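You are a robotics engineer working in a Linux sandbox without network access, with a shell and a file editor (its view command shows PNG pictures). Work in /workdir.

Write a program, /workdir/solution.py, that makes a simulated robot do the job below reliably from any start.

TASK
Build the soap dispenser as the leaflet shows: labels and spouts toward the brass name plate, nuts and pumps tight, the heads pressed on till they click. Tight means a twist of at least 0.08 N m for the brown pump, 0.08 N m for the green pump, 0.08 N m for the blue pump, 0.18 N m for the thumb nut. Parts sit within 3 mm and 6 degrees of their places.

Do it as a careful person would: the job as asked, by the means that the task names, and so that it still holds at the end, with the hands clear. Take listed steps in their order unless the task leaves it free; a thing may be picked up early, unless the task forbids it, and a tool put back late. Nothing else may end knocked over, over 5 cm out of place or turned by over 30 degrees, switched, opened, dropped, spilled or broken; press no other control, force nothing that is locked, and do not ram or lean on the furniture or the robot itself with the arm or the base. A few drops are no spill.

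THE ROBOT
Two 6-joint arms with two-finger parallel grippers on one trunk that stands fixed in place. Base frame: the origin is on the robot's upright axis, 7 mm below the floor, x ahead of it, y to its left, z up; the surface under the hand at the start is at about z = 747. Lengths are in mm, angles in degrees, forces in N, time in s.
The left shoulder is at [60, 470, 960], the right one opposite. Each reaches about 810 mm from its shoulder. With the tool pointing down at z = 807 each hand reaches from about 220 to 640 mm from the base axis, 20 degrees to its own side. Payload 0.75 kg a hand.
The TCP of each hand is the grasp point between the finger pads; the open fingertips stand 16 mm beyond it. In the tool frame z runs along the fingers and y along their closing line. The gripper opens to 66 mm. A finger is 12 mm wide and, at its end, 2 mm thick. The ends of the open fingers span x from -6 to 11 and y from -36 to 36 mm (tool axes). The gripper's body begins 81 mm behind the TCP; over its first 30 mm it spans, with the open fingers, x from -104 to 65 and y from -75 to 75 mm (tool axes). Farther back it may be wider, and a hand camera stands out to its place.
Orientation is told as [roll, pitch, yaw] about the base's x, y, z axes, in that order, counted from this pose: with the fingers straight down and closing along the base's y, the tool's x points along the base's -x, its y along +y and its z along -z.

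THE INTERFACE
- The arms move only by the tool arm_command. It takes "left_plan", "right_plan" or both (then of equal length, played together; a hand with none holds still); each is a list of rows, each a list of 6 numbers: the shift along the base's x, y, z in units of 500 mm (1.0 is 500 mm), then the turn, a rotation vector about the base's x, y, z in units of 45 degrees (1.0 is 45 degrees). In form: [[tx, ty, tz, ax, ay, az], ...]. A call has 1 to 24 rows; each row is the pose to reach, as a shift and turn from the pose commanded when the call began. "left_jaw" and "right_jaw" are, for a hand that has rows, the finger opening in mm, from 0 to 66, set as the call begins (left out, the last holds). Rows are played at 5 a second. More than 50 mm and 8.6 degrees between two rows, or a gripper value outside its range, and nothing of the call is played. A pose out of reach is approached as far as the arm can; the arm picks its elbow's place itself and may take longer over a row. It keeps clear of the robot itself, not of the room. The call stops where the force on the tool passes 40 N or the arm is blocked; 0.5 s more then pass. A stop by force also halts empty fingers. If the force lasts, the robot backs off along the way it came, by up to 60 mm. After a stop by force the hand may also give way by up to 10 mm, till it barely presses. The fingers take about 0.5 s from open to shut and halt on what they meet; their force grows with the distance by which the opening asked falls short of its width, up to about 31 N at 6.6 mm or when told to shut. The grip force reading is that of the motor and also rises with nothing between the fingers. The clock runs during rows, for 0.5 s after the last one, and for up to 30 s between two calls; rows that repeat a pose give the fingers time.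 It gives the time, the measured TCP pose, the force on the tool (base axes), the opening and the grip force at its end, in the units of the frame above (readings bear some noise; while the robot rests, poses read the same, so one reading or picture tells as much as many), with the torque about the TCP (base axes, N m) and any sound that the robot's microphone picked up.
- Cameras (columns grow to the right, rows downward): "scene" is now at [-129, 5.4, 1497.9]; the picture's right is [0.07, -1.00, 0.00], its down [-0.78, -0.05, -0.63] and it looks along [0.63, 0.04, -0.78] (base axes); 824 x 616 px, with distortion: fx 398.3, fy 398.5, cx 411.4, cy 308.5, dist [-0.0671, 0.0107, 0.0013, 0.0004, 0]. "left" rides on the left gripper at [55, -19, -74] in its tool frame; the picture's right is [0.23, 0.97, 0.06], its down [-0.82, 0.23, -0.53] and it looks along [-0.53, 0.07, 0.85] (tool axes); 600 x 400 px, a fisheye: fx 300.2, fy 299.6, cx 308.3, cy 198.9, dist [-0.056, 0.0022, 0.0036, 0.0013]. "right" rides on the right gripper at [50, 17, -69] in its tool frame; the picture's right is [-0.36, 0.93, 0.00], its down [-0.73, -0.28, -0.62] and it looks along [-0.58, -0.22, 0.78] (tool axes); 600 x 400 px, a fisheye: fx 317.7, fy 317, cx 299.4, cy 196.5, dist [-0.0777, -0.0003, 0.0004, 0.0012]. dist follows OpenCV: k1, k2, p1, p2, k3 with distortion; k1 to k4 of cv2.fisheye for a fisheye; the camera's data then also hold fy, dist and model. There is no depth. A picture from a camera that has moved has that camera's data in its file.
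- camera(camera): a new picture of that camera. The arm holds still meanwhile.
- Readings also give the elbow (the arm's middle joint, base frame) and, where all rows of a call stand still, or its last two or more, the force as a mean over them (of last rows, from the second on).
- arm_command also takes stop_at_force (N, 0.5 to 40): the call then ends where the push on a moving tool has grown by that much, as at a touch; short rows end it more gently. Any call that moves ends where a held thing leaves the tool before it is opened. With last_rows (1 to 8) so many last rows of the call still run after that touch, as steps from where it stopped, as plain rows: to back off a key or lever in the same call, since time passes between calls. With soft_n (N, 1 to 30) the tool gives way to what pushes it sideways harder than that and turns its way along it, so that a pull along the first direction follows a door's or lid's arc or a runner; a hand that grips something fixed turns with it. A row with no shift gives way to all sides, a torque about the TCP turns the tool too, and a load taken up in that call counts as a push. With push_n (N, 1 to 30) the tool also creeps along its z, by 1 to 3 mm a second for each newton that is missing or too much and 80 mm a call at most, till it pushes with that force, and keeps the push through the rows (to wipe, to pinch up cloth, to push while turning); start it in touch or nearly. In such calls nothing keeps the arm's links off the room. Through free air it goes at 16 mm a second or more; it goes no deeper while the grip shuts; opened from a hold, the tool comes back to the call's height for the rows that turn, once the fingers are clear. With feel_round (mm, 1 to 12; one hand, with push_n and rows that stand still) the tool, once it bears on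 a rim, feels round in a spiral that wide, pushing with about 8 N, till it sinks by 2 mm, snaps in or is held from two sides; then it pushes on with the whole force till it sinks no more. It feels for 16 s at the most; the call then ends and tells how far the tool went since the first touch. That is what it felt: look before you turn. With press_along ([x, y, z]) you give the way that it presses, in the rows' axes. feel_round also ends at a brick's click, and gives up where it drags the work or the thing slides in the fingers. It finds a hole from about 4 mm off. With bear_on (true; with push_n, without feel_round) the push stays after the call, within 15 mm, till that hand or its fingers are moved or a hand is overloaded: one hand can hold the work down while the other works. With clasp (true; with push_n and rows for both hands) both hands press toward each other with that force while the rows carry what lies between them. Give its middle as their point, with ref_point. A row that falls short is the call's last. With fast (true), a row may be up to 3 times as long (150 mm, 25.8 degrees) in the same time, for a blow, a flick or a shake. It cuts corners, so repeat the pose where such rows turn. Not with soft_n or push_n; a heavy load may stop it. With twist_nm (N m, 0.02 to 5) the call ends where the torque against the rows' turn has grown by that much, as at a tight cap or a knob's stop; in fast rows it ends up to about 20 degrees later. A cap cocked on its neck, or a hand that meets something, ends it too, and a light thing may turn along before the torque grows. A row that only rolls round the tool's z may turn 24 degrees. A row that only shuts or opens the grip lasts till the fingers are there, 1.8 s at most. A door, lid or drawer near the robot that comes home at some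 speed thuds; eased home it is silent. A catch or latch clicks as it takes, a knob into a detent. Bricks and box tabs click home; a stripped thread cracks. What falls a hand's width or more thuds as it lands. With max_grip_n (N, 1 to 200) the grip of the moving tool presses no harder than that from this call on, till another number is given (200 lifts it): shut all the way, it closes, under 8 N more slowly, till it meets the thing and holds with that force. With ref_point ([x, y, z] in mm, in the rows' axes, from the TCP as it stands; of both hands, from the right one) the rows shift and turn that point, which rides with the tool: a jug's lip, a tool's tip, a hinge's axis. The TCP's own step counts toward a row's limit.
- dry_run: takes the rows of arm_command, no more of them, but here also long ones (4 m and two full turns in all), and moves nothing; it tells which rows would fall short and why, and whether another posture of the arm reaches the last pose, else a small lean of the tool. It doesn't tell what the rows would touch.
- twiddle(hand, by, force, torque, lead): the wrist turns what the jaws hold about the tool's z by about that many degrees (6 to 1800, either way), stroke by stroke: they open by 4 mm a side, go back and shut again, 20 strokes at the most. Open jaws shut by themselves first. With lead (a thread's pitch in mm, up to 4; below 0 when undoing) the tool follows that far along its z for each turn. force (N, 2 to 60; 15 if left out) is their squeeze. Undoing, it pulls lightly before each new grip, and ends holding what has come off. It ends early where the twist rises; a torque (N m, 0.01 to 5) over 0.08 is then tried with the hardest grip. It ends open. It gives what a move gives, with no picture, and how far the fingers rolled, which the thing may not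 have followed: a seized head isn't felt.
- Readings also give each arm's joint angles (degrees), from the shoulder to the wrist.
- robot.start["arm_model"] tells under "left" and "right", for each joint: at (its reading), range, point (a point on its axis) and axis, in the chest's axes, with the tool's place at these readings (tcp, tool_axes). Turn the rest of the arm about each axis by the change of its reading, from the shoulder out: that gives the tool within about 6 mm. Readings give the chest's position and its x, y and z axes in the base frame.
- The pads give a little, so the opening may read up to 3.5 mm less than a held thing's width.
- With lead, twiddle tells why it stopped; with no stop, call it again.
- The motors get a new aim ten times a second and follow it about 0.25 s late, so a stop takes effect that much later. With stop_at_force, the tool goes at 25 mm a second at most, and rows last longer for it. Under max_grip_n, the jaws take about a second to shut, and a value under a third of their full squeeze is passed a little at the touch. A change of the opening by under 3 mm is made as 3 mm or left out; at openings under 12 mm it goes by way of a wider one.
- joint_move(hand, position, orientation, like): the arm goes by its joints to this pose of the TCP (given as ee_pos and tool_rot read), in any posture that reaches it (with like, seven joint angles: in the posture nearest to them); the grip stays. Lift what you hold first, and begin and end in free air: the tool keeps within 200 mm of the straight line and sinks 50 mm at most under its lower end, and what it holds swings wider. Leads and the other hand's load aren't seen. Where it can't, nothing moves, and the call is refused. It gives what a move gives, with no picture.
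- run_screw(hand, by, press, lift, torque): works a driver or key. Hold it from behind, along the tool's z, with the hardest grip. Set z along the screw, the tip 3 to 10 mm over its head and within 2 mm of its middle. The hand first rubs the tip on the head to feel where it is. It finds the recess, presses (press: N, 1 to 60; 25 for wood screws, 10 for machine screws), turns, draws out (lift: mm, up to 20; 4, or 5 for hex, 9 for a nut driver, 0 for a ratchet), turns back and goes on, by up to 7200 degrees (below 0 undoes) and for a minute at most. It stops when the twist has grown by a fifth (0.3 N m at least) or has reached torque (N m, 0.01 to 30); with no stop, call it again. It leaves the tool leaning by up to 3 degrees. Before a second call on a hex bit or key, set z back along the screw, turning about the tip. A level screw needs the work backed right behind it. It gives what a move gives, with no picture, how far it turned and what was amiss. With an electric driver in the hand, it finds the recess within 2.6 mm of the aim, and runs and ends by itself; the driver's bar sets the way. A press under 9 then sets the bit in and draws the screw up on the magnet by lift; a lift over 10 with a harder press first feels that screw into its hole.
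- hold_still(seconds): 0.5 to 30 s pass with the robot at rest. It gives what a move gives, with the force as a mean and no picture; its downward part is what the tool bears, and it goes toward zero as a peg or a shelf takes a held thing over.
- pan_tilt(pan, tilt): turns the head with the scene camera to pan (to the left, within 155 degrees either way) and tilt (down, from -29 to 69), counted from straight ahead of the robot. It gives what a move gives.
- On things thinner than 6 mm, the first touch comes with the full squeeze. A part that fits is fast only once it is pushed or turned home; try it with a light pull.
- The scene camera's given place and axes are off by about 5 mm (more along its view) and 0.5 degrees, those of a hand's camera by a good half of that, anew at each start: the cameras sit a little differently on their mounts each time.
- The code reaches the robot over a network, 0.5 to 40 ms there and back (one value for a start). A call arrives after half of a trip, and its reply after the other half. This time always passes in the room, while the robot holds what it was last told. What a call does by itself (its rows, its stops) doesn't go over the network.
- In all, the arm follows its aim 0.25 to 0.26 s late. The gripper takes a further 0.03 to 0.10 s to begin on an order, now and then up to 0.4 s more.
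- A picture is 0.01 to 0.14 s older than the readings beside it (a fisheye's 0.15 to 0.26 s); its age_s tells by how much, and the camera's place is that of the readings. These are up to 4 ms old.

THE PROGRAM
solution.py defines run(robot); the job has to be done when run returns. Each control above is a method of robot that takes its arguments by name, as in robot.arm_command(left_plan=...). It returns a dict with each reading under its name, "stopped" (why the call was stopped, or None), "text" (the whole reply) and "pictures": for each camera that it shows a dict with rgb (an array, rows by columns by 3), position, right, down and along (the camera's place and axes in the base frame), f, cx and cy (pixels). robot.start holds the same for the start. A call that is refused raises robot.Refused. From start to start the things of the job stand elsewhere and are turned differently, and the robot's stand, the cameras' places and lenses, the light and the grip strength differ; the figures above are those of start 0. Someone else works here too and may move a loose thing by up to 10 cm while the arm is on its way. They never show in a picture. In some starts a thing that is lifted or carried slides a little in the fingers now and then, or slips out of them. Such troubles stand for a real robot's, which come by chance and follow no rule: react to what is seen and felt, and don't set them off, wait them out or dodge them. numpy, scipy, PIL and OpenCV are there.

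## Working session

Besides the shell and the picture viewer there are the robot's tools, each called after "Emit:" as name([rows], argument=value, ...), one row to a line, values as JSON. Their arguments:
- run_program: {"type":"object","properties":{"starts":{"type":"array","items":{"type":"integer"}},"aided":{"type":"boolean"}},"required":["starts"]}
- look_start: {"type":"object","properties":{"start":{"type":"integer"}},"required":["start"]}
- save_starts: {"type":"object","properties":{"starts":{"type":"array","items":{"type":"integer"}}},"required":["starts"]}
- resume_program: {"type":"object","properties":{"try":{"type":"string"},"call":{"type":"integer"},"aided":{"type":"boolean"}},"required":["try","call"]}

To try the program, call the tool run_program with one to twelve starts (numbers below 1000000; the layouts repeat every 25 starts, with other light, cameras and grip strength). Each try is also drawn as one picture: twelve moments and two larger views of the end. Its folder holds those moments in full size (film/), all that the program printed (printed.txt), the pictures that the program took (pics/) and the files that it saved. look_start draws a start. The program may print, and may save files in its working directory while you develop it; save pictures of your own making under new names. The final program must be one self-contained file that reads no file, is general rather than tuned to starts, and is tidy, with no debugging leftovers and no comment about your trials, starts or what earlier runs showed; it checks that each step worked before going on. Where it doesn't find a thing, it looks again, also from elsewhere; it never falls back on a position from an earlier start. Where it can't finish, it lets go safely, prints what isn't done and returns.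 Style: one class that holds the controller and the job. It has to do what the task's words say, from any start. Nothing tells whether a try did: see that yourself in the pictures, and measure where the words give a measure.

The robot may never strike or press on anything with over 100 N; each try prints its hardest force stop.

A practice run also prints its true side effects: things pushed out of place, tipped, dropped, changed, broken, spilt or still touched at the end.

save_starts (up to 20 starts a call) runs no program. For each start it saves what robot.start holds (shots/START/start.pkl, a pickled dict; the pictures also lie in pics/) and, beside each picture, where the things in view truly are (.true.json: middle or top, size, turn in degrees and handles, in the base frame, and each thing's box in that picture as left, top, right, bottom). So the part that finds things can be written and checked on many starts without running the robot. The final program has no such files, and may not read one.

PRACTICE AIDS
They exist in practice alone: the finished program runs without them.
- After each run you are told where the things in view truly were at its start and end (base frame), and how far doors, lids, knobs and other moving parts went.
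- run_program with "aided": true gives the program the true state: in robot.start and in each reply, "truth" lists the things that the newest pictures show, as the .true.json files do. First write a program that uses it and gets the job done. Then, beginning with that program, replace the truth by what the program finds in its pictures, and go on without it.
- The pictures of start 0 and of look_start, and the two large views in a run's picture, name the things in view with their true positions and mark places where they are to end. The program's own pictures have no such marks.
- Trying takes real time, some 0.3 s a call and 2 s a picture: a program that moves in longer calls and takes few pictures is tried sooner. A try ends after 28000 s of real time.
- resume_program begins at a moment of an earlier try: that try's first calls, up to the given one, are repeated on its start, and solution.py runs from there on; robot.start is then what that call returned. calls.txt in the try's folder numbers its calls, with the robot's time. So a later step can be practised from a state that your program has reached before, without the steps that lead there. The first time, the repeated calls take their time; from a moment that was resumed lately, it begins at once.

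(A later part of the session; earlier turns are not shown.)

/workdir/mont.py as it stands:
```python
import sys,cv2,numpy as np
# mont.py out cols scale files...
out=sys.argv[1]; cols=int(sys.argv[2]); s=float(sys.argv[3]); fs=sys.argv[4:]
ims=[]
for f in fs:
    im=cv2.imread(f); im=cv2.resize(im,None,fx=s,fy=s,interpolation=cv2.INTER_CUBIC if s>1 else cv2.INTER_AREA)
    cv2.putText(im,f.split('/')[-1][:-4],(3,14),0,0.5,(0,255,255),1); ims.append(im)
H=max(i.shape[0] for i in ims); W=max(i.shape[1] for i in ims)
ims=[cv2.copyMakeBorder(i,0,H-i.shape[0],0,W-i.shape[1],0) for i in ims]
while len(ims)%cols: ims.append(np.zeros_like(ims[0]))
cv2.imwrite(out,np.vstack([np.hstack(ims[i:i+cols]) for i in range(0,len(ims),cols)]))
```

```bash
cd /workdir; cat src/55_seeing.py src/60_moving.py
```

```text
    # Seeing

    def snap(self, arm):
        """A new picture from an arm's camera, or from the scene camera if there is no arm."""
        name = arm.name if arm else "scene"
        view = make_view(self.robot.camera(camera=name)["pictures"][name])
        view.arm, view.given = arm, view.pose
        self.aim(view)
        self.screen(view)
        camera = arm.camera if arm else self.scene
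        spots = grid(range(230, 720, 14), range(-520, 520, 14), [self.table.pose[2, 3]])
        spots = spots[inside(view, project(view, spots))]
        spots = spots[~hidden(self.screens(view), view.pose[:3, 3], spots)]
        if len(spots) > 40 or camera.tint is None:
            tint = tints(sample(view.image, project(view, spots)))
            camera.tint = np.median(tint[tint[:, 2] >= np.percentile(tint[:, 2], 40)], 0)
        if not arm:
            spots = grid(range(-50, 150, 14), range(-250, 250, 14), [self.deck_top])
            tint = tints(sample(view.image, project(view, spots)))
            self.deck_contrast = np.median(tint, 0) - camera.tint
        appraise(view, camera.tint, self.deck_contrast)
        return view

    def aim(self, view):
        arm = view.arm
        view.pose = self.tool(arm) @ arm.camera.pose if arm else view.given @ self.scene.pose

    def screen(self, view):
        for arm in self.arms:
            arm.fingers.shape = join(*[moved(body, shift(Y * side * self.opening(arm) / 2))
                                       for side, body in FINGERS.items()])
        view.solids = {thing.name: self.solids(thing, 0.7)
                       for thing in self.known() + [arm.fingers for arm in self.arms]}
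        view.solids["deck"] = self.deck

    def screens(self, view, thing=None):
        own = [part.name for part in [thing, *self.riders(thing)] if part]
        return np.concatenate([solids for name, solids in view.solids.items() if name not in own])

    def sensitivity(self, view, thing):
        """The step of a thing against the camera, for each error in the estimate."""
        matrix, arm, pivot = np.zeros((6, len(self.covariance))), view.arm, self.pose(thing)[:3, 3]
        matrix[:, thing.slot] = leverage(self.parent(thing), thing.pose, pivot)
        if thing.mounted:
            matrix[:, self.base.slot] = leverage(ROOM, self.base.pose, pivot)
        if not arm:
            matrix[:, self.scene.slot] = -leverage(view.given, self.scene.pose, pivot)
            return matrix
        tool = self.tool(arm)
        matrix[:, arm.camera.slot] = -leverage(tool, arm.camera.pose, pivot)
        if not thing.hand:
            joints = arm.joints + arm.bias
            lever = leverage(arm.root.pose, forward(joints)[2], pivot)
            matrix[:, arm.slot] = -lever @ jacobian(joints)
            matrix[:, arm.root.slot] = -leverage(ROOM, arm.root.pose, pivot)
            matrix[:, arm.slack.slot] = -leverage(tool, arm.slack.pose, pivot)
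        return matrix

    def look(self, arm=None):
        """Takes a picture, follows the known things in it and seeks those that are missing."""
        view = self.snap(arm)
        if arm and not arm.load and self.opening(arm) > 15:
            self.follow(view, arm.fingers)
        sizes = {}
        for thing in self.known():
            thing.fit = 0
            if thing.hand in (None, arm):
                part = visible(view, thing.shape, self.pose(thing), self.screens(view, thing))
                sizes[thing.name] = extent(view, part, self.pose(thing))
        for thing in sorted(self.known(), key=lambda thing: -sizes.get(thing.name, 0)):
            if sizes.get(thing.name, 0) > 8:
                self.judge(view, thing, self.follow(view, thing))
        for thing in self.things:
            thing.views = thing.views[:5] if thing.upset and self.doubtful(thing) else []
            if self.doubtful(thing):
                self.seek(view, thing)
        cells = carry(self.table.pose, self.cells)
        quality = sight(view, self.screens(view), cells, Z)
        self.unseen *= 1 - 0.9 * quality
        self.bare += quality * sample(view.paints[TABLE], project(view, cells))
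        self.note("look", view)
        return view

    def follow(self, view, thing):
        """Fits a thing near where it is expected. A good fit goes into the estimate."""
        def search(samples, reach, lead):
            play = matrix[:, thing.slot] @ self.freedom(thing, reach).T
            wider, samples = doubt + play @ play.T + 0.7 ** 2 * np.eye(6), thinned(samples, 120)
            jitter = np.linalg.cholesky(wider).T
            seeds = nudge(pose, self.random.normal(0, 1.2, (400, 6)) @ jitter)
            best = climb(lambda poses: likeness(view, samples, thing.paint, poses), seeds,
                         jitter / 2, self.random)
            other = fit_edges(view, body, best, pose, wider, screens, 0.7 * held)
            return other if other.fit > sighting.fit + lead else sighting

        pose, body, screens = self.pose(thing), self.whole(thing), self.screens(view, thing)
        matrix, held = self.sensitivity(view, thing), bool(view.arm) and thing is view.arm.load
        doubt = matrix @ self.covariance @ matrix.T + 0.4 ** 2 * np.eye(6)
        sighting = fit_edges(view, body, pose, pose, doubt, screens, 0.7 * held)
        scale = view.focal[0] / length(pose[:3, 3] - view.pose[:3, 3])
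        blur = np.sqrt(np.trace(doubt[:3, :3]))
        if len(sighting.part.edges) and (sighting.fit < 0.65 or blur * scale > 6):
            sighting = search(sighting.part, 1, 0.025 if held else 0.05)
            if sighting.fit < 0.45 and not thing.mounted and (scale > 1.5 or thing is self.base):
                sighting = search(body if held else sighting.part, 6, 0.12)
        sighting.fit *= sighting.share > 0.2 or length(gap(sighting.pose, pose)) < 4
        sighting.fit **= 0.55 if held else 1  # a load is out of focus and in the shade
        if sighting.fit > GOOD_FIT:
            if not held or self.changed(view, sighting):
                self.absorb(view, thing, sighting)
        elif (blur > 11 or scale < 0.5 or grazing(view, pose[:3, 3])
              or colouring(view, sighting.part, pose, BLACK) > -0.5):
            sighting.share = 0
        return sighting

    def changed(self, view, sighting):
        """Whether a hand's load shows in a new place. The same sight twice tells nothing more."""
        arm, edges = view.arm, sighting.part.edges
        if arm.sighted is not None:
            _, pixels, normals, weights = trace(view, edges, sighting.pose)
            before = trace(view, edges, view.pose @ arm.sighted)[1]
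            offsets = np.sum((pixels - before) * normals, -1)
            if np.average(offsets ** 2, weights=weights) < 1.9 ** 2:
                return False
            self.note("slid", arm.load, np.average(offsets ** 2, weights=weights) ** 0.5)
            self.loosen(arm.load, self.freedom(arm.load) / 2)
        arm.sighted = invert(view.pose) @ sighting.pose
        return True

    def absorb(self, view, thing, sighting):
        """The filter's update. A thing that is far from where it should be has been moved,
        if it can move that way; otherwise the sighting counts less."""
        weights, force = edge_pull(view, sighting.part.edges, sighting.pose, 1)
        relative, offset = invert(view.pose) @ sighting.pose, np.zeros(len(self.covariance))
        for stage in range(6):
            matrix = self.sensitivity(view, thing)
            miss = gap(view.pose @ relative, self.pose(thing)) + matrix @ offset
            doubt = matrix @ self.covariance @ matrix.T
            damping = np.linalg.inv(np.eye(6) + weights @ doubt)
            pull = damping @ (force + weights @ miss)
            surprise = pull @ doubt @ pull / 20
            if surprise > 1 and stage == 0 and not thing.done:
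                self.note("jump", thing, sighting.pose, pull @ doubt @ pull, *miss)
                own = np.linalg.solve(matrix[:, thing.slot], miss[:, None])
                ways = self.freedom(thing) / np.maximum(length(self.freedom(thing)), 1)[:, None]
                self.loosen(thing, (0.5 + 2 * abs(unit(ways) @ own)) * ways)
            elif surprise > 1 and stage < 3 and thing.paint != BLACK:
                self.note("odd", thing, int(20 * surprise))
                weights, force = weights / (2 * surprise), force / (2 * surprise)
            else:
                step = self.covariance @ matrix.T @ pull
                self.correct(step - offset)
                self.aim(view)
                offset = step
        link = matrix @ self.covariance
        self.covariance -= link.T @ (damping @ weights + weights @ damping.T) / 2 @ link
        self.screen(view)

    def judge(self, view, thing, sighting):
        """Notes how well a thing suits the picture, and which way its mark faces."""
        thing.fit = sighting.fit
        if sighting.fit <= GOOD_FIT and sighting.share > 0.6:
            thing.trust *= 0 if sighting.fit < POOR_FIT else 0.8 if thing.trust < SURE else 1
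        if thing.upset and not thing.hand and sighting.share > 0.6:
            thing.trust = min(thing.trust, sighting.fit + 0.03)
        if sighting.fit > GOOD_FIT:
            thing.trust = max(thing.trust, sighting.worth)
        if sighting.fit > GOOD_FIT and thing.mark and (thing.upset or not thing.round):
            thing.votes += [marking(view, thing, self.pose(thing) @ twin, self.screens(view, thing))
                            for twin in thing.twins]
            best = thing.votes.argmax()
            thing.pose, thing.votes = thing.pose @ thing.twins[best], np.roll(thing.votes, -best)

    def doubtful(self, thing):
        return not (thing.hand or thing.mounted) and thing.trust < SURE + 0.15 * bool(thing.upset)

    def seek(self, view, thing):
        """Searches for a thing in its usual stance. After an upset it may rest in any way, and
        after a bad one it may lean or hang, which takes several pictures to tell."""
        others = [other for other in without(self.known(), [thing, *self.riders(thing)])
                  if other.trust]
        blanked = blank(view, [(other.shape, self.pose(other), other.paint) for other in others
                               if other.paint in (thing.paint, *PAINTS[thing.paint][2])])
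        thing.views.insert(0, blanked)
        screens = np.concatenate([self.deck] + [view.solids[other.name] for other in others])
        taken = np.concatenate([self.deck] + [self.solids(other, -1) for other in others
                                              if other.trust > SURE])
        rests = thing.rests if thing.upset else thing.rests[:1]
        rests = self.table.pose @ (shift(np.outer((14, 0), Z)) if thing is self.bar else rests)
        finds = resting(blanked, thing, self.whole(thing), rests, screens, self.random)
        self.adopt(view, thing, finds, taken, False)
        if thing.upset > 1 and len(thing.views) > 2 and self.doubtful(thing):
            finds = tumbled(thing.views, thing, self.table.pose[2, 3],
                            np.concatenate([screens, *self.bar_rest]), self.random)
            self.adopt(view, thing, finds, taken, True)

    def adopt(self, view, thing, finds, taken, leaning):
        """Takes the best find that lies outside the taken room, if it beats the estimate."""
        body, before, best = self.whole(thing), thing.pose, None
        doubt = np.diag((5, 5, 6, 6, 6, 5) if thing.upset else (5, 5, 3, 1, 1, 5)) ** 2
        for pose in finds:
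            overlap = np.mean(clearance(taken, carry(pose, thinned(body, 130).skin[:, :3])) < 0)
            sighting = fit_edges(thing.views[0], body, pose, pose, doubt, self.screens(view, thing))
            sighting.worth *= 1 - 0.1 * leaning - 0.05 * (pose[2, 2] < thing.rests[0, 2, 2] - 0.5)
            self.note("seek", thing, pose, sighting.fit, sighting.share, sighting.worth, overlap,
                      slant(pose[:3, 2]) / 100, leaning / 100)
            if (sighting.fit * min(0.5 + sighting.share, 1) > GOOD_FIT + 0.05 * leaning
                    and sighting.share > 0.4 and overlap < 0.1
                    and sighting.worth > (best.worth if best else thing.trust + 0.04)):
                best, start = sighting, pose
                if best.fit > 0.7 + 0.1 * thing.upset:
                    break
        if best:
            tipped = 8 if leaning else 2 if thing.upset else 0.25
            aside, raised = 8 if leaning else 30, 8 if thing is self.bar else tipped
            self.assume(thing, start, (aside, aside, raised, tipped, tipped, 15), under=self.table)
            thing.votes[:] = 0
            self.absorb(view, thing, best)
            thing.pose = max(thing.pose @ thing.twins, key=lambda pose: pose[:, 0] @ before[:, 0])
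            self.judge(view, thing, best)

    def note(self, *what):
        pass


    # Moving. Paths are lists of joint angles as the arm reads them.

    def solve(self, arm, poses):
        return inverse(invert(arm.root.pose) @ poses @ invert(arm.slack.pose)) - arm.bias

    def obstacles(self, *but):
        """The solids of the room and of the things in it. The table's top comes first.

        The bar's low rest is only known roughly, and gets a wide berth unless that leads nowhere.
        """
        things = [self.solids(thing) for thing in without(self.known(), but) if not thing.hand]
        return np.concatenate([placed(TABLE_TOP, self.table.pose), self.fixtures, *things,
                               *self.bar_rest * (self.mishaps < 3)])

    def balls(self, arm, jaw=0):
        """The balls of a hand and its load."""
        load = hull(arm.load, arm.load.pose) if arm.load else np.zeros((0, 4))
        return np.r_[hand_balls(max(jaw, self.opening(arm))), load]

    def room(self, arm, path, balls, solids):
        """The free distance round the forearm and the hand's balls, at each posture."""
        elbow, wrist, tool = forward(path + arm.bias)
        forearm = carry(arm.root.pose, np.linspace(wrist, elbow, 5, axis=-2))
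        points = np.concatenate([carry(arm.root.pose @ tool, balls[:, :3]), forearm], -2)
        return np.min(clearance(solids, points) - np.r_[balls[:, 3], [40] * 5], -1)

    def band(self, arm, joints):
        return friction(joints)[0] * arm.stiction

    def play(self, arm, path, jaw=None, force=None, **options):
        """Runs a path and tells whether it was stopped.

        The rows aim past each joint's dead band, and past its give under the force.
        """
        start, lag, plan = commanded(arm.joints, arm.lag), arm.lag, [np.zeros(6)]
        for before, joints in zip([arm.joints, *path], path):
            band = self.band(arm, joints)
            moves = abs(joints - before) > 0.02
            lag = np.where(moves, np.sign(joints - before) * band, np.clip(lag, -band, band))
            if force is not None:
                lag = give(joints, force)
            step = gap(commanded(joints, lag), start)
            count = int(max(length((step - plan[-1]).reshape(2, 3)) / (47, 8.1))) + 1
            plan += list(np.linspace(plan[-1], step, count + 1)[1:])
        if jaw is not None:
            options[f"{arm.name}_jaw"] = float(jaw)
        return self.send(arm, plan[1:], path[-1] + lag, **options)

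    def send(self, arm, steps, aim, **options):
        """Plays steps from the commanded pose, which end with the joints aimed at these angles."""
        plan = np.array([*steps[:23], steps[:24][-1]]) / np.repeat([500, 45], 3)
        reply = self.call("arm_command", **{f"{arm.name}_plan": plan.tolist()}, **options)
        stopped = bool(reply["stopped"]) or "out of reach" in reply["text"] or len(steps) > 24
        arm.lag = -friction(arm.joints)[1] * bool(reply["stopped"]) if stopped else aim - arm.joints
        return stopped

    def roll(self, arm, angle, pace=23, pitch=0, **options):
        """Turns the wrist alone to an angle, following a thread. Tells whether it was stopped."""
        start, by = commanded(arm.joints, arm.lag), angle - arm.joints[5] - arm.lag[5]
        step = np.r_[start[:3, 2] * pitch / 360, start[:3, 2]] * by
        aim = inverse(nudge(start, step)) - friction(arm.joints)[1]
        steps = np.linspace(0 * step, step, int(abs(by) / pace) + 2)[1:]
        return self.send(arm, steps, aim, **options)

    def swing(self, arm, path, jaw=None):
        """Runs a path through free air. What the joints fall short shows their friction."""
        before = arm.lag / self.band(arm, arm.joints)
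        if self.play(arm, path, jaw):
            raise RuntimeError(f"the {arm.name} arm was stopped: {self.reading['stopped']}")
        if self.reading[f"{arm.name}_force"][2] > 15:
            raise RuntimeError(f"the {arm.name} hand has come down on something")
        band, short = self.band(arm, arm.joints), path[-1] - arm.joints
        change = (arm.lag - short) / band - np.clip(before, -1, 1)
        if length(path[-1] - path[0]) < 15 and abs(before[1]) < 1.5:
            learnt = 0.5 * short * change / (change ** 2 + 1) / np.maximum(band, 0.5)
            arm.stiction = np.clip(arm.stiction * np.exp(np.clip(learnt, -0.2, 0.2)), 0.6, 2.2)
        arm.lag = np.clip(arm.lag, -band, band)

    def stay(self, arm, rows=1, **options):
        """Holds the commanded pose, while the fingers or a push do their work."""
        options[f"{arm.name}_plan"] = [[0.0] * 6] * rows
        return self.call("arm_command", **options)

    def jaw(self, arm, opening, **options):
        self.stay(arm, 3, **{f"{arm.name}_jaw": float(opening)}, **options)

    def push(self, arm, joints, force):
        self.play(arm, [joints] * 3, force=-Z * force)

    def line(self, arm, goal, pace=20, excess=8):
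        """A straight path to a tool pose, with so many mm to a row."""
        step = gap(goal, self.tool(arm))
        count = int(np.clip(max(length(step[:3]) / pace, length(step[3:]) / 5) + 1, 1, 20))
        path = self.solve(arm, nudge(self.tool(arm), np.linspace(0 * step, step, count + 1)[1:]))
        if headroom(path).min() < -excess:
            raise RuntimeError(f"the {arm.name} hand can't reach its goal")
        return path

    def glide(self, arm, goal, pace=20):
        self.swing(arm, self.line(arm, goal, pace))

    def trim(self, arm, goal, tip=ROOM):
        """Corrects a small sideways miss of a point of the tool without the sticky shoulder."""
        joints, weights = arm.joints + arm.bias, np.array([1, 1, 0.2, 0.7, 0.7, 1.5])
        here = self.tool(arm) @ tip
        rates = leverage(arm.root.pose, forward(joints)[2], here[:3, 3]) @ jacobian(joints)
        rates = rates * weights[:, None] * (1, 0, 1, 1, 1, 1)
        step = np.linalg.solve(rates.T @ rates + 0.3 * np.eye(6),
                               rates.T @ (gap(goal @ tip, here) * weights))
        self.swing(arm, [arm.joints + step * (abs(step) > 0.02)])

    def settle(self, arm, goal, tolerance=1.0, pace=20):
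        """Brings the tool to a pose in free air, creeping up on it against the friction."""
        for _ in range(6):
            miss = gap(goal, self.tool(arm))
            if abs(miss[2]) > 1 + tolerance or length(miss) > 5:
                self.glide(arm, goal, pace)
            elif max(length(miss[:2]), length(miss[3:])) > tolerance:
                self.trim(arm, goal)
            else:
                break

    def route(self, arm, goal, jaw):
        """A path to a posture that keeps the arm and its load clear of everything."""
        balls, solids, ends = self.balls(arm, jaw), self.obstacles(), np.array([arm.joints, goal])
        spare, best, found = self.room(arm, ends, balls, solids), None, 0
        for attempt in range(300):
            raising = self.random.uniform(0, min(4 * attempt, 40), (2, 1))
            vias = ends + raising * (0, -1, 0.3, 0, 0.7, 0)
            vias += self.random.normal(0, min(attempt / 6, 15), (2, 6)) * (0.5, 0, 1, 0.5, 0.7, 1)
            path = through(np.r_[ends[:1], np.clip(vias, LOWEST, HIGHEST), ends[1:]])
            places = forward(refined(path, 3))[2][:, :3, 3]
            needed = np.min(spare[:, None] - 2 + length(places - places[[0, -1], None]) / 5, 0)
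            lack = np.max(np.minimum(needed, 35) - self.room(arm, refined(path, 3), balls, solids))
            cost = len(path) + 10 * max(lack, 0)
            if not best or cost < best.cost:
                best = Record(path=path, cost=cost, lack=lack)
            found += lack <= 0
            if found > 3 or (found and not attempt):
                break
        if best.lack > 8:
            raise RuntimeError(f"no free way for the {arm.name} hand")
        return refined(best.path, 2 if arm.load is self.stand else 1)[1:]

    def travel(self, arm, goal, jaw=None):
        """Takes an arm to a posture, after parking the other one."""
        for other in self.arms:
            if other is not arm and not other.parked:
                self.park(other)
        arm.parked = False
        self.follow_route(arm, goal, jaw)

    def follow_route(self, arm, goal, jaw):
        path, arm.haven = self.route(arm, goal, jaw or 0), None
        for piece in np.array_split(path, len(path) // 17 + 1):
            self.swing(arm, piece, jaw)
        arm.haven = self.tool(arm)[:3, 3]

    def retreat(self, arm):
        """Takes a hand straight back to where its last travel ended."""
        tool = self.tool(arm)
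        if arm.haven is not None and length(arm.haven - tool[:3, 3]) > 10:
            self.swing(arm, self.line(arm, shift(arm.haven - tool[:3, 3]) @ tool, 12, excess=13))

    def park(self, arm):
        side = np.sign(arm.shoulder[1, 3])
        self.follow_route(arm, inverse(shift((200, 50 * side, 100)) @ DOWN), None)
        arm.parked = True
```

```bash
cd /workdir; awk '$2>800 && $2<1480 && /camera/ {printf "%s:%s ", $1,$2}' runs/054_start163/calls.txt; echo; ls runs/054_start163/pics | grep png | sort -n | awk -F_ '$1>340 && $1<700' | tr '\n' ' '
```

```text
305:800.5 307:803.6 309:806.0 311:811.1 313:814.2 315:819.2 317:821.6 319:825.2 322:831.8 326:855.9 329:859.5 337:870.1 339:874.7 346:885.4 348:911.2 350:913.8 358:925.8 360:929.2 367:941.4 369:961.3 371:963.5 380:974.9 382:978.9 389:991.1 391:1012.1 393:1015.1 401:1025.8 403:1029.8 410:1042.2 412:1057.6 414:1059.9 421:1070.0 423:1072.4 430:1083.6 433:1087.7 435:1097.7 437:1100.2 444:1109.5 447:1115.5 454:1127.1 459:1153.9 461:1158.2 471:1172.0 474:1182.7 482:1195.2 485:1205.0 487:1207.7 495:1218.2 497:1222.1 505:1234.4 507:1246.8 509:1248.8 517:1259.1 519:1263.3 526:1274.5 528:1278.2 531:1281.4 537:1289.9 539:1293.9 541:1296.2 543:1298.6 545:1300.6 547:1303.2 550:1307.8 552:1309.8 555:1313.8 562:1330.4 570:1349.2 579:1368.7 588:1391.1 595:1407.5 624:1447.5 629:1469.1 632:1474.5 
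341_left.png 343_left.png 345_left.png 348_left.png 350_left.png 352_left.png 354_left.png 356_left.png 358_left.png 361_left.png 366_right.png 369_right.png 377_right.png 379_right.png 386_right.png 389_right.png 391_right.png 399_right.png 401_right.png 408_right.png 411_right.png 413_right.png 422_right.png 424_right.png 431_right.png 434_right.png 436_right.png 444_right.png 446_right.png 453_right.png 455_right.png 457_right.png 465_right.png 467_right.png 474_right.png 477_right.png 479_right.png 481_right.png 488_right.png 491_right.png 499_right.png 504_left.png 506_left.png 516_left.png 520_left.png 528_left.png 531_left.png 533_left.png 541_left.png 543_left.png 551_left.png 554_left.png 556_left.png 564_left.png 566_left.png 573_left.png 575_left.png 578_left.png 584_left.png 586_left.png 588_left.png 590_left.png 592_left.png 594_left.png 597_left.png 599_left.png 603_left.png 610_left.png 618_left.png 627_left.png 637_left.png 644_left.png 673_left.png 679_right.png 682_right.png 691_right.png 693_right.png 
```

```bash
cd /workdir; P=runs/054_start163/pics; python mont.py v/a.png 3 0.8 $P/341_left.png $P/343_left.png $P/345_left.png $P/348_left.png $P/350_left.png $P/352_left.png $P/354_left.png $P/356_left.png $P/358_left.png $P/361_left.png $P/366_right.png $P/369_right.png
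```

```text
(no output)
```

View /workdir/v/a.png

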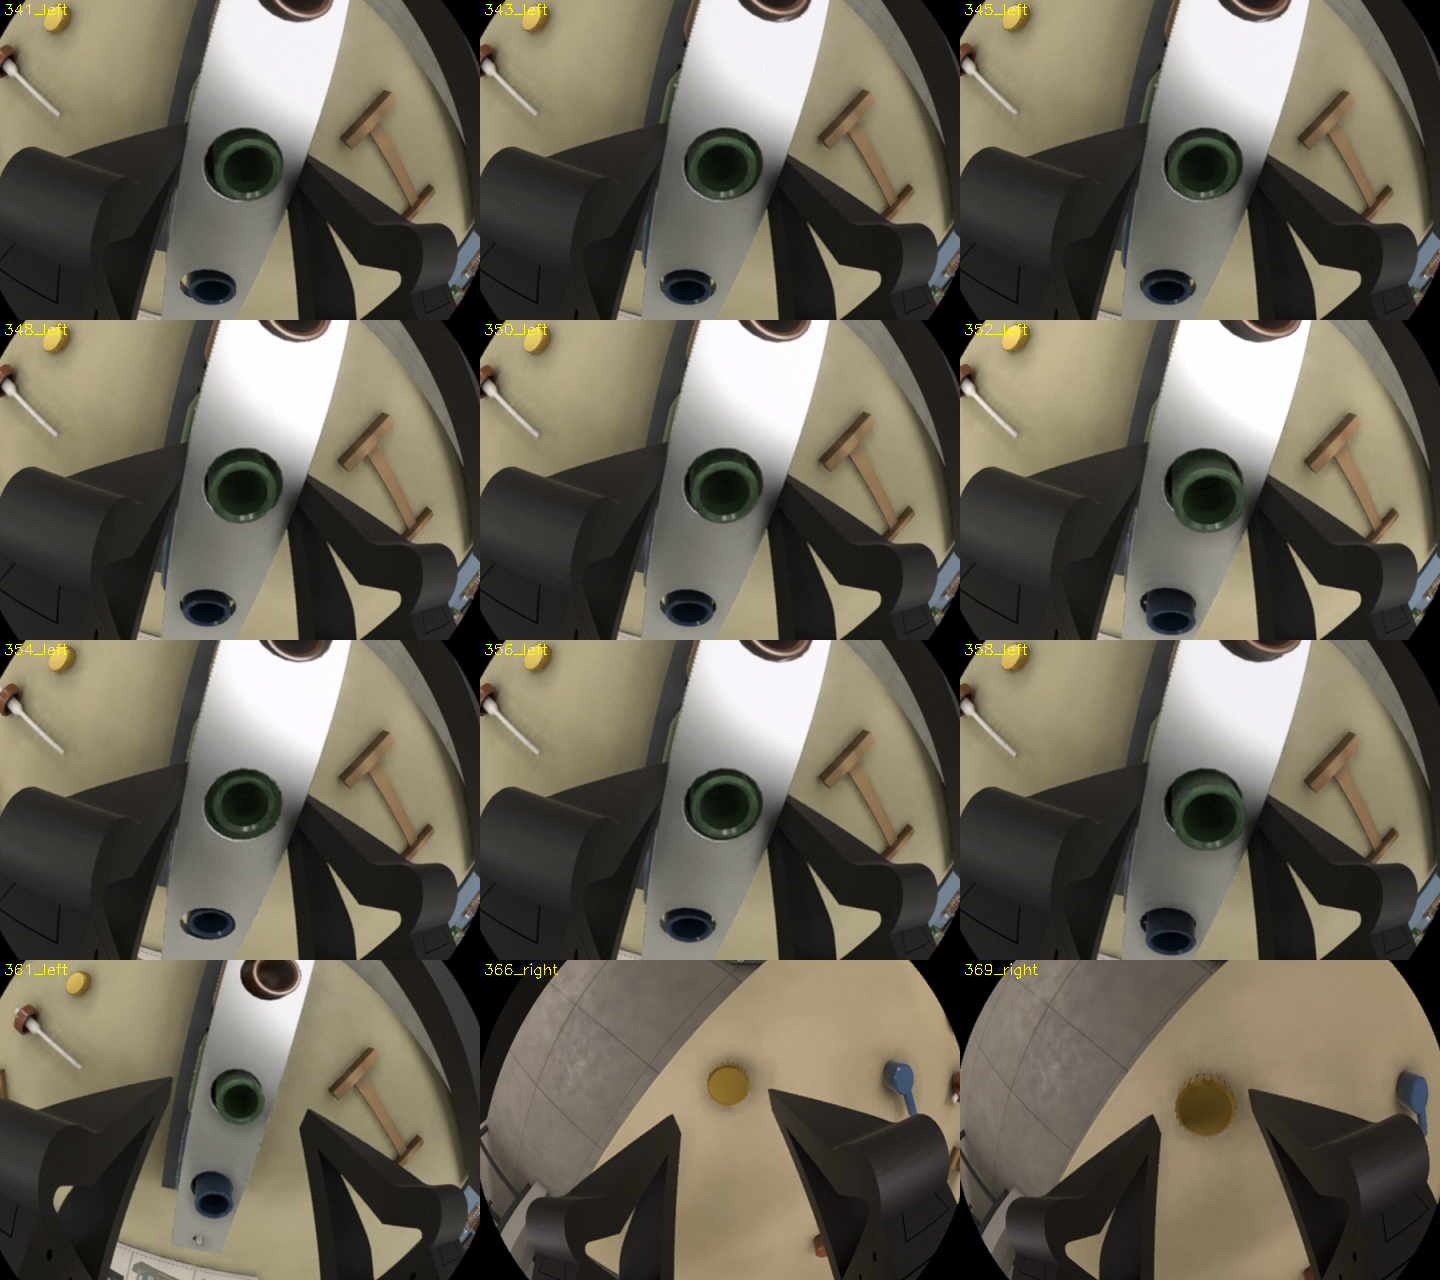

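```bash
cd /workdir; cat rt; ./rt 053 | cut -c1-250; for d in runs/05[0-3]_start*; do echo == $d; awk '/BEGIN lock bar|move lock bar/{p=1} /BEGIN first nut/{p=0} p' $d/dev.txt | grep -A1 -E ' (sunk|seated) ' | grep -v '^--' | tr -s ' ' | cut -c1-130; done; grep -n -A14 'def make_bar\|def make_base' src/20_shapes.py
```

```text
#!/bin/bash
# rt runs.. : retries at the gates by kind
for r in "$@"; do for d in runs/${r}_*; do awk -v r=$(basename $d) '/BEGIN/{k=$4; b[k]++} /pulled/{n[k]++} END{for(k in b) print k, b[k], n[k]+0, r}' $d/dev.txt; done; done | awk '{b[$1]+=$2; n[$1]+=$3; if($3) l[$1]=l[$1]" "substr($4,2,2)"_"substr($4,10)":"$3} END{for(k in b) print k, b[k], n[k], l[k]}'
nut 14 6  53_152:4 53_156:1 53_157:1
pump 22 4  53_157:3 53_159:1
bottle 24 2  53_155:2
head 19 0 
bar 8 1  53_158:1
== runs/050_start144
[309] sunk [ 1.25 -9.68] [-0.7 1.02 16.58 0.41 -0.14 -0.06] [5.6, -9.7, -3.3]
[309] truly [-1.29 -1.07 16.49 1. -0.24]
[316] sunk [ 0.6 -7.33] [ 0.02 -0.47 6.64 0.36 -0. 0.09] [3.6, -6.1, 6.9]
[316] truly [-0.57 -0.33 7.5 0. -0.06]
[319] seated lock bar [-0.43 0.49 -0.26 -0.12 -0.13 0.05] 50 90
[319] truly [-0.53 -0.31 -0.5 0. -0.15]
== runs/051_start142
[413] sunk [ 0.99 -7.52] [-0.01 0.98 18.45 0.36 0.57 -0.04] [9.5, -16.4, -3.4]
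[413] truly [-1.88 0.58 18.5 0. -0.34]
[424] sunk [ 0.54 -8.46] [ 0.32 0.04 5.26 0.39 0.05 -0.1 ] [-4.2, 6.8, 0.7]
[424] truly [-1.16 -0.59 6.5 1. 0.39]
[427] seated lock bar [ 0.21 0.35 -0.42 -0.07 0.1 -0.32] 72 83
[427] truly [-1.17 -0.59 0.5 0. -0.87]
== runs/052_start145
[209] seated lock bar [ 0. -0. 0. 0. -0. -0.] 7 41
[209] truly [ 6.34 -7.73 14.5 59. 50.51]
[239] seated lock bar [ 0. 0. 0. 0. -0. -0.] 24 42
[239] truly [ 6.3 -7.9 14.49 59. 50.46]
[266] seated lock bar [-2.77 -4.41 4.62 1.4 -0.3 49.91] 53 53
[266] truly [ 6.31 -7.94 14.49 59. 50.46]
[377] sunk [ 1.79 -7.24] [-1.57 -0.34 19.15 -0.13 0.09 -0.17] [0.2, -0.9, 2.0]
[377] truly [-0.23 -1.07 19.5 1. -0.18]
[384] sunk [ 1.38 -9.15] [-0.29 1.35 5.31 -0.04 0.25 0.01] [0.7, -0.8, 1.2]
[384] truly [-1.92 0.4 5.5 0. -0.26]
[387] seated lock bar [ 0.49 0.15 -0.59 -0.05 -0.14 -0.09] 77 79
[387] truly [-1.92 0.4 0.5 0. -0.43]
== runs/053_start152
[508] sunk [ 0.53 -7.5 ] [-0.34 0.33 18.9 -0.24 -0.16 0.07] [1.7, -0.9, 1.0]
[508] truly [ 2.41 0.51 19.5 180. -0.1 ]
[517] sunk [ 1.68 -6.08] [ 0.72 1.46 7.83 0.38 -0.2 0.03] [1.7, -1.0, 1.8]
[517] truly [ 1.2 -0.26 7.5 179. -0.09]
[520] seated lock bar [-0.41 0.93 -0.37 0.01 -0.24 0.02] 78 82
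[520] truly [ 1.18 -0.26 -0.5 180. -0.07]
== runs/053_start153
[509] sunk [ 2.19 -10.1 ] [-2.09 -0.24 15.94 0.36 0.4 -0.08] [1.1, -1.1, 1.9]
[509] truly [ -1.27 -1.54 16.5 180. -0.06]
[514] sunk [ 0.54 -9.07] [-0.32 -0.02 4.42 0.39 0.62 -0.11] [-1.3, -0.3, 1.8]
[514] truly [ -1.87 0.56 4.5 179. -0.03]
[517] seated lock bar [-0.28 0.18 -0.65 0.08 -0.07 -0.04] 82 86
[517] truly [ -1.88 0.54 4.5 179. -0.02]
== runs/053_start154
[760] seated lock bar [ 0.21 1.16 -0.21 -0.3 -0.17 -0.08] 85 91
[760] truly [-0.39 0.05 -0.5 0. 0.43]
[760] seated lock bar [ 0.21 1.16 -0.21 -0.3 -0.17 -0.08] 85 91
[760] truly [-0.39 0.05 -0.5 0. 0.43]
== runs/053_start155
[1636] seated brown pump [-0.01 -0.18 2.75 -0.31 0.32 -1.54] 58 78
[1636] truly [-0.12 0.84 0.99 0. 0. ]
== runs/053_start156
[309] seated lock bar [-0.5 1.23 14.11 -1.64 -2.74 0.28] 82 92
[309] truly [-2.57 -0.85 14.51 5. 0.2 ]
[331] seated lock bar [ 0.81 0.27 24.09 -0.71 0.58 -6.46] 71 92
[331] truly [-0.78 0.2 26.51 0. -6.07]
[357] sunk [ 1.18 -9.17] [-1.02 -0.47 17.05 0.19 -0.19 -0.09] [1.6, -1.4, 1.6]
[357] truly [ 0.6 -0.2 17.5 1. -0.1]
[366] sunk [ 0.53 -5.6 ] [-0.16 -0.4 8.59 0.01 -0.29 -0.13] [-4.0, 5.6, 3.9]
[366] truly [-0.79 0.1 9.51 1. -0.08]
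[369] seated lock bar [ 0.45 0.25 -0.25 0.03 0.04 -0.66] 83 92
[369] truly [-0.82 0.14 0.51 0. -0.6 ]
== runs/053_start157
[453] seated lock bar [ 1.34 -1.18 5.35 -1.43 -1.81 0.7 ] 60 92
[453] truly [ 0.88 -2.41 18.49 30. 0.59]
[569] seated lock bar [-0.71 0.82 -1.6 -0.77 -0.59 -0.09] 88 88
[569] truly [ 0.85 -0.95 0.5 0. -0.28]
[569] seated lock bar [-0.71 0.82 -1.6 -0.77 -0.59 -0.09] 88 88
[569] truly [ 0.85 -0.95 0.5 0. -0.28]
== runs/053_start158
[269] seated lock bar [ 1.74 -0.52 6.85 -2.19 3.06 0.51] 86 87
[269] truly [ 1.73 -2.19 7.51 4. 0.88]
[293] seated lock bar [-0.76 -2.59 25.07 1.99 -1.34 -0.02] 75 87
[293] truly [-2.44 -1.36 27.5 0. -0.02]
[325] sunk [1.73 1.61] [ 0.01 -1.35 23.08 -4.18 2.14 0.68] [5.1, -4.4, 13.6]
[325] truly [-1.63 -0.75 23.5 5. 0.72]
[335] sunk [ 2.96 -6.52] [ 2.39 -1.48 19.76 -0.18 -0.62 -0.15] [0.6, -2.0, 2.9]
[335] truly [ 0.07 -3.21 20.51 1. -0.29]
[344] sunk [ 1.19 -6.56] [ 0.31 -0.64 7.7 0.2 0.07 -0.25] [2.2, -1.6, 2.0]
[344] truly [-0.24 -1.02 8.5 1. -0.28]
[347] seated lock bar [ 0.22 -0.24 -0.19 -0.06 0.03 -0. ] 85 87
[347] truly [ 0.59 -0.46 0.5 0. -0.01]
== runs/053_start159
[484] seated lock bar [-0.51 -1.08 15.49 1.66 -1.47 -0.04] 50 87
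[484] truly [ 1.23 2.91 16.5 20. -1.83]
[511] sunk [ 0.41 -8.53] [ 0.28 -0.15 17.83 0.08 0.15 0.11] [1.6, -1.1, 2.5]
[511] truly [-3.59 -0.07 20.52 12. 0.39]
[514] sunk [ 4.79 -12.88] [ 1.13 -4.33 -0.97 0.5 1.44 0.14] [2.3, -1.7, 3.3]
[514] truly [-2.68 3.82 14.51 27. 0.4 ]
[517] seated lock bar [-0.22 -0.66 -0.91 -0.02 0.7 -0.72] 51 87
[517] truly [-0.69 3.36 11.51 27. -0.46]
170:def make_base():
171-    body = block((-135, -39, 0), (135, 39, 35.5), SLATE)
172-    walls = [((-135, -39, 0), (135, 39, 12))]
173-    walls += [((-135, y, 0), (135, y + 14, 35.5)) for y in (-39, 25)]
174-    walls += [((x, -39, 0), (x + size, 39, 35.5))
175-              for x, size in ((-135, 48), (-37, 12), (25, 12), (87, 48))]
176-    body.solids = join(*[block(*wall, SLATE) for wall in walls]).solids
177-    parts = [repaint(body, (-40, -40, 9), (40, -38, 26), BRASS)]
178-    for x in POCKETS:
179-        repaint(body, (x - 25, -25, 35), (x + 25, 25, 36), BLACK)
180-        for across, along in ((X, Y), (-X, Y), (Y, X), (-Y, X)):
181-            middle = X * x + Z * 35.5 + across * 25
182-            parts.append(edge(middle - along * 25, middle + along * 25, Z, -across, kind=OPENING))
183-    for x in POSTS:
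184-        parts += [rod(x, 35.5, 107.5, 6.9, PALE), bare(rod(x, 107.5, 122, 3, PALE))]
--
194:def make_bar():
195-    body = block((-132, -20, 0), (132, 20, 6), PALE, kind=SILHOUETTE)
196-    for x in POCKETS:
197-        body.skin = body.skin[length(body.skin[:, :2] - (x, 0)) > 14]
198-    return join(body, *[rim((x, 0, 6), 12.7, kind=OPENING) for x in POCKETS],
199-                *[rim((x, 0, 6), 3.9, kind=OPENING) for x in POSTS])
200-
201-
202-def make_pump(paint):
203-    return join(rod(0, 0, 18, 16.15, paint, 2.5), bare(rod(0, 18, 25, 8, paint)),
204-                rod(0, 25, 35.7, 4, PALE, 1.5), rod(0, -14, 0, 5.6, PALE),
205-                rod(0, -98, -19, 2, PALE),
206-                *[crease(*ring) for ring in ((18, 14.5), (18, 8), (25, 8), (35.7, 3))])
207-
208-
```

```bash
cd /workdir; ./rt 041 042 043 044 047 049 2>/dev/null | cut -c1-250; for d in runs/04[479]_start*; do echo -n "$(basename $d) "; awk '/BEGIN lock bar/{p=1} /BEGIN first nut/{p=0} p' $d/dev.txt | grep -A1 -E ' (line|sunk) ' | grep -v '^--' | paste - - | tr -s ' ' | awk '/ line /{l=$0} / sunk /{s=l" || "$0} END{print s}' | sed -E 's/\[[0-9]+\] //g' | cut -c1-210; done
```

```text
nut 89 5  43_68:2 44_85:1 44_92:1 47_137:1
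pump 130 28  43_51:3 43_65:1 44_77:1 44_78:1 44_96:1 47_127:1 47_130:1 47_131:5 47_135:2 47_138:4 47_139:3 49_141:2 49_143:1 49_147:1 49_148:1
head 129 3  43_65:1 47_129:1 49_141:1
bottle 144 17  43_63:1 43_71:3 44_78:1 44_96:1 47_130:1 47_131:5 47_137:1 49_146:2 49_149:1 49_151:1
bar 50 15  44_92:1 44_96:3 47_129:6 47_130:1 47_137:1 49_146:1 49_147:2
044_start77 line [ 0.35 1.65 -4.29] [ 0.52 0.44 -0.26]	truly [ 2.12 -0.5 10.5 1. 0.21] || sunk [ 0.82 0.11 7.85 -0.05 0.1 -0.25] [6.9, -5.2, 0.4]	truly [1.37 0.7 8.5 0. 0.19]
044_start78 line [-0.39 0.2 -0.29] [0.15 0.06 0.17]	truly [-2.37 -0.82 14.49 0. -0.37] || sunk [-0.01 -1. 6.64 0.01 0.25 0.11] [-1.3, 0.0, 1.9]	truly [-1.4 -1.06 7.5 0. -0.38]
044_start80 line [ 0.54 -0.25 0.9 ] [0.17 0.36 0.21]	truly [-2.25 -0.53 15.49 1. 0.58] || sunk [-0.72 -0.7 4.92 -0.13 0.01 -0.01] [2.8, -4.2, 0.4]	truly [-2.07 -1.49 5.49 0. 0.57]
044_start81 line [-0.26 -0.64 4.37] [ 0.07 -0.25 -0.13]	truly [ 0.41 -0.14 18.5 1. -0.46] || sunk [-0.54 0.26 6.46 0.09 0.09 -0.07] [-1.0, 0.7, 1.6]	truly [-0.55 -0.51 6.5 1. -0.47]
044_start82 line [ 0.39 0.31 -2.52] [-0.14 0.5 -0.14]	truly [ 0.09 -0.04 12.5 0. -0.48] || sunk [-1.59 0.4 6.08 -0.02 0.48 0.17] [14.6, 8.2, -3.6]	truly [1.14 1.64 7.5 0. 0.53]
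044_start83 line [0.5 0.38 1.47] [-0.45 -0.51 -0.1 ]	truly [ 0.42 -0.83 16.5 1. -0.6 ] || sunk [ 0.51 -0.62 6.06 -0.04 -0.03 0.13] [-6.7, 7.1, -0.9]	truly [-0.37 -1.4 6.5 1. 0.41]
044_start85 line [ 0.46 -0.33 -2.62] [ 0.03 0.2 -0.02]	truly [-1.14 -0.25 12.5 0. -0.78] || sunk [-0.38 0.05 7.12 0.14 0.07 -0.01] [-5.4, 8.7, -0.5]	truly [-1.57 -1.55 6.5 0. -0.78]
044_start86 line [0.26 0.76 1.69] [ 0.24 -0.12 0.03]	truly [-1.09 -0.14 18.5 1. -0.21] || sunk [ 0.59 -0.35 8.12 -0.15 0.06 -0.23] [1.9, 2.2, 2.2]	truly [ 0.9 -0.37 9.5 1. -0.21]
044_start91 line [-0.25 -0.27 -1.52] [ 0.01 0.08 -0. ]	truly [ 1.48 0.31 13.5 0. 0.51] || sunk [-0.33 0.62 5.54 0.11 0.19 0.15] [0.7, -2.1, 2.3]	truly [1.46 0.33 5.5 0. 0.52]
044_start92 line [ 0.38 -0.51 3.21] [-0.22 -0.07 -0.01]	truly [-1.05 0.54 18.5 0. 0.46] || sunk [ 0.54 -0.91 8.88 0.02 -0.1 0.49] [1.1, -0.6, 0.8]	truly [-1.03 0.54 8.5 1. 0.82]
044_start96 line [-0.49 0.48 -0.02] [0.48 0.28 0.05]	truly [-2.97 -1.35 14.51 0. -0.37] || sunk [ 0.03 -1.8 9.15 -0.5 -0.33 -0.26] [1.6, -4.8, 2.8]	truly [-0.84 -0.72 9.5 1. -0.37]
044_start97 line [-0.57 0.4 -2.48] [-0.73 0.93 0.21]	truly [ 1.62 -0.35 12.5 2. 0.1 ] || sunk [ 0.15 -0.2 6.62 0.19 0.07 0.02] [2.4, -0.2, 1.8]	truly [1.61 1.07 7.5 1. 0.11]
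047_start127 line [0.3 1.56] [-0.05 0.09 15.9 0.05 -0.07 0.1 ]	truly [ 1.72 -0.08 16.49 0. -0.2 ] || sunk [ 0.75 -7.2 ] [0.09 0.55 7.3 0.05 0.01 0.1 ] [-0.5, -0.1, 1.2]	truly [ 1.66 -0.1 7.49 1. 0.79]
047_start128 line [ 0.55 -0.12] [-0.21 0.26 14.37 0.01 -0.06 0.14]	truly [-1.94 -0.1 14.5 0. -0.18] || sunk [ 1.49 -7.79] [ 0.95 0.26 6.31 0.18 0.15 -0.25] [0.6, -1.6, 3.3]	truly [-1.94 -0.07 6.5 0. -0.21]
047_start129 line [0.65 0.24] [-0.39 0.37 14.62 0.21 0.1 0.07]	truly [-1.26 -0.12 14.5 0. 0.94] || sunk [ 1.96 -5.77] [ 1.57 -1.05 8.57 -0.14 -0.11 -0.04] [1.3, -0.9, 2.0]	truly [-0.48 -1.29 8.5 0. 0.95]
047_start130 line [ 0.89 -0.52] [-0.57 -0.14 13.69 0.16 0.28 -0.15]	truly [-0.86 -0.51 14.5 1. -0.03] || sunk [ 0.49 -8.68] [-0.21 -0.35 5.12 0.36 0.38 0.07] [0.0, -1.4, 1.6]	truly [-0.86 -0.47 5.5 2. 0.96]
047_start131 line [0.52 1.35] [ 0.05 -0.35 15.59 -0.31 -0.28 -0.11]	truly [ 1.65 1.01 16.5 0. 0.5 ] || sunk [ 2.63 -10.51] [-1.48 1.97 3.82 0.26 0.29 -0.09] [-5.2, 5.9, -0.6]	truly [ 0.41 -0.86 4.5 1. 0.48]
047_start132 line [0.87 1.92] [-0.08 0.82 15.34 -0.33 -0.43 0.04]	truly [ 0.93 0.89 16.5 1. -0.25] || sunk [ 0.73 -9.6 ] [-0.56 0.09 4.65 -0.01 0.21 0.11] [-9.0, 16.8, -0.8]	truly [ 0.13 1.51 5.5 1. -0.22]
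047_start133 line [ 0.74 -1.04] [ 0.48 -0.2 13.46 0.01 0.01 -0.11]	truly [ 1.19 -0.46 15.5 1. 0.02] || sunk [ 1.09 -10.06] [-0.9 -0.02 4.38 -0.07 -0.06 -0.11] [1.7, -1.8, 2.1]	truly [1. 1.76 6.5 1. 0.01]
047_start135 line [0.85 0.85] [-0.58 0.16 14.8 0.15 -0.3 -0.13]	truly [ 0.53 -1.09 15.5 0. -0.4 ] || sunk [ 1.61 -6.76] [-0.17 1.51 7.22 0.36 0.14 0.08] [-1.8, 2.4, 1.1]	truly [-0.82 -0.63 7.5 0. -0.4 ]
047_start136 line [0.87 3.1 ] [ 0.79 0.29 16.96 0.32 0.03 0.02]	truly [ 0.18 0.86 17.5 0. 0.57] || sunk [ 1. -8.2] [-0.82 0.43 5.84 0.23 -0.04 -0.04] [-0.3, -0.6, 2.2]	truly [ 0.35 -1.12 6.5 0. 0.57]
047_start137 line [0.27 2.86] [-0.04 0.23 17.31 -0.1 -0.06 -0.02]	truly [-1.05 -1.23 18.51 0. 0.1 ] || sunk [ 2.15 -5.89] [ 0.47 -1.74 8.49 -0.08 -0.14 -0.19] [-0.3, 0.4, 2.2]	truly [-0.56 0.93 9.5 0. 0.07]
047_start138 line [0.75 2.59] [-0.5 0.16 16.58 0.44 0.54 -0.14]	truly [-2.33 0.8 17.49 1. 0.03] || sunk [ 0.83 -6.09] [0.73 0.19 8.22 0.45 0.15 0.1 ] [0.7, -0.9, 2.0]	truly [-0.55 -0.19 9.5 1. 0.05]
047_start139 line [0.83 0.59] [-0.54 -0.21 14.86 -0.13 -0.61 0.16]	truly [ 0.22 -1.17 16.5 2. -0.31] || sunk [ 1.49 -5.95] [ 1.31 0.15 8.31 -0.11 0.06 -0.1 ] [-9.5, 6.8, -2.3]	truly [-1.46 0.3 9.5 1. -0.3 ]
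049_start140 line [ 0.27 -0.86] [-0.13 0.05 13.16 0.55 0.1 -0.07]	truly [-0.12 -0.24 12.5 0. 0.35] || sunk [ 1.27 -8.37] [ 0.13 1.08 5.89 0.06 -0.11 -0.12] [9.8, -14.1, -1.3]	truly [0.47 0.59 5.5 0. 0.34]
049_start141 line [0.3 0.09] [-0.11 -0.11 14.27 0.15 0.24 0.1 ]	truly [ 0.52 0.68 14.5 1. -0.29] || sunk [ 0.83 -7.49] [-0.51 0.47 6.58 0.14 0.29 0.07] [0.3, -1.7, 2.6]	truly [ 1.06 -0.61 6.5 1. -0.3 ]
049_start142 
049_start143 line [0.52 4.64] [-0.16 0.19 19.14 -0.05 0.44 0.17]	truly [-0.33 -0.63 19.5 0. -0.03] || sunk [ 0.91 -4.81] [0.36 0.72 9.62 0.02 0.14 0.08] [2.2, -2.0, 1.6]	truly [-0.2 0.34 10.5 1. -0.02]
049_start144 line [0.69 2.44] [-0.07 -0.63 16.77 -0.04 -0.09 0.04]	truly [ 0.83 -1.66 16.5 1. -0.08] || sunk [ 1.06 -6.41] [ 0.9 0.29 7.87 0.05 0.11 -0.06] [0.3, -1.5, 2.2]	truly [ 0.8 -0.22 7.51 1. -0.08]
049_start145 
049_start146 line [0.68 4.07] [ 0.27 -0.1 17.75 -0.39 -0.16 -0.2 ]	truly [ 0.9 -0.4 19.5 1. -0.09] || sunk [ 0.92 -9.91] [-0.08 0.72 4.08 0.23 0.11 0.26] [0.4, -0.4, 2.1]	truly [-0.08 -0.22 5.5 1. -0.09]
049_start147 line [ 1.45 -5.66] [ 0.74 -1.11 8.84 0.7 0.56 -0.25]	truly [1.31 1.59 9.5 1. 0.25] || sunk [ 2.1 -8.09] [ 0.95 -1.13 6.38 0.12 0.12 -0.31] [10.7, -9.1, -2.0]	truly [1.31 1.59 6.5 0. 0.24]
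049_start148 line [0.27 2.59] [-0.21 -0.08 16.8 -0.16 -0.1 -0.03]	truly [-0.75 -1.61 17.5 0. 0.12] || sunk [ 0.91 -6. ] [ 0.57 -0.4 8.4 0.06 0.07 -0.11] [-1.7, 1.2, 1.5]	truly [-0.92 -0.6 9.5 0. 0.12]
049_start149 line [0.57 2.52] [-0.39 -0.19 16.94 -0.03 0.05 -0.09]	truly [ 0.84 0.21 18.5 1. -0.05] || sunk [ 1.28 -7.07] [-0.77 1.01 7.43 0.43 -0.09 0.01] [-3.7, 8.8, 1.1]	truly [ 1.06 -0.76 8.5 1. -0.05]
049_start150 line [0.87 3.69] [ 0.53 -0.46 18.07 -0.14 -0.05 0.13]	truly [ 0.69 -0.02 17.5 0. -0.47] || sunk [ 0.66 -6.85] [ 0.17 0.47 7.52 -0.1 -0.06 0.08] [0.7, -1.2, 1.9]	truly [-0.27 -0.1 6.5 0. -0.48]
049_start151 line [ 0.79 -1.62] [-0.39 0.33 12.36 -0.3 0.03 -0.21]	truly [ 0.86 -0.79 11.5 1. -0.34] || sunk [ 0.7 -4.88] [ 0.54 0.28 9.05 -0.2 -0.23 0.04] [-1.3, 1.8, 4.3]	truly [ 1.28 0.14 8.5 1. -0.37]
```

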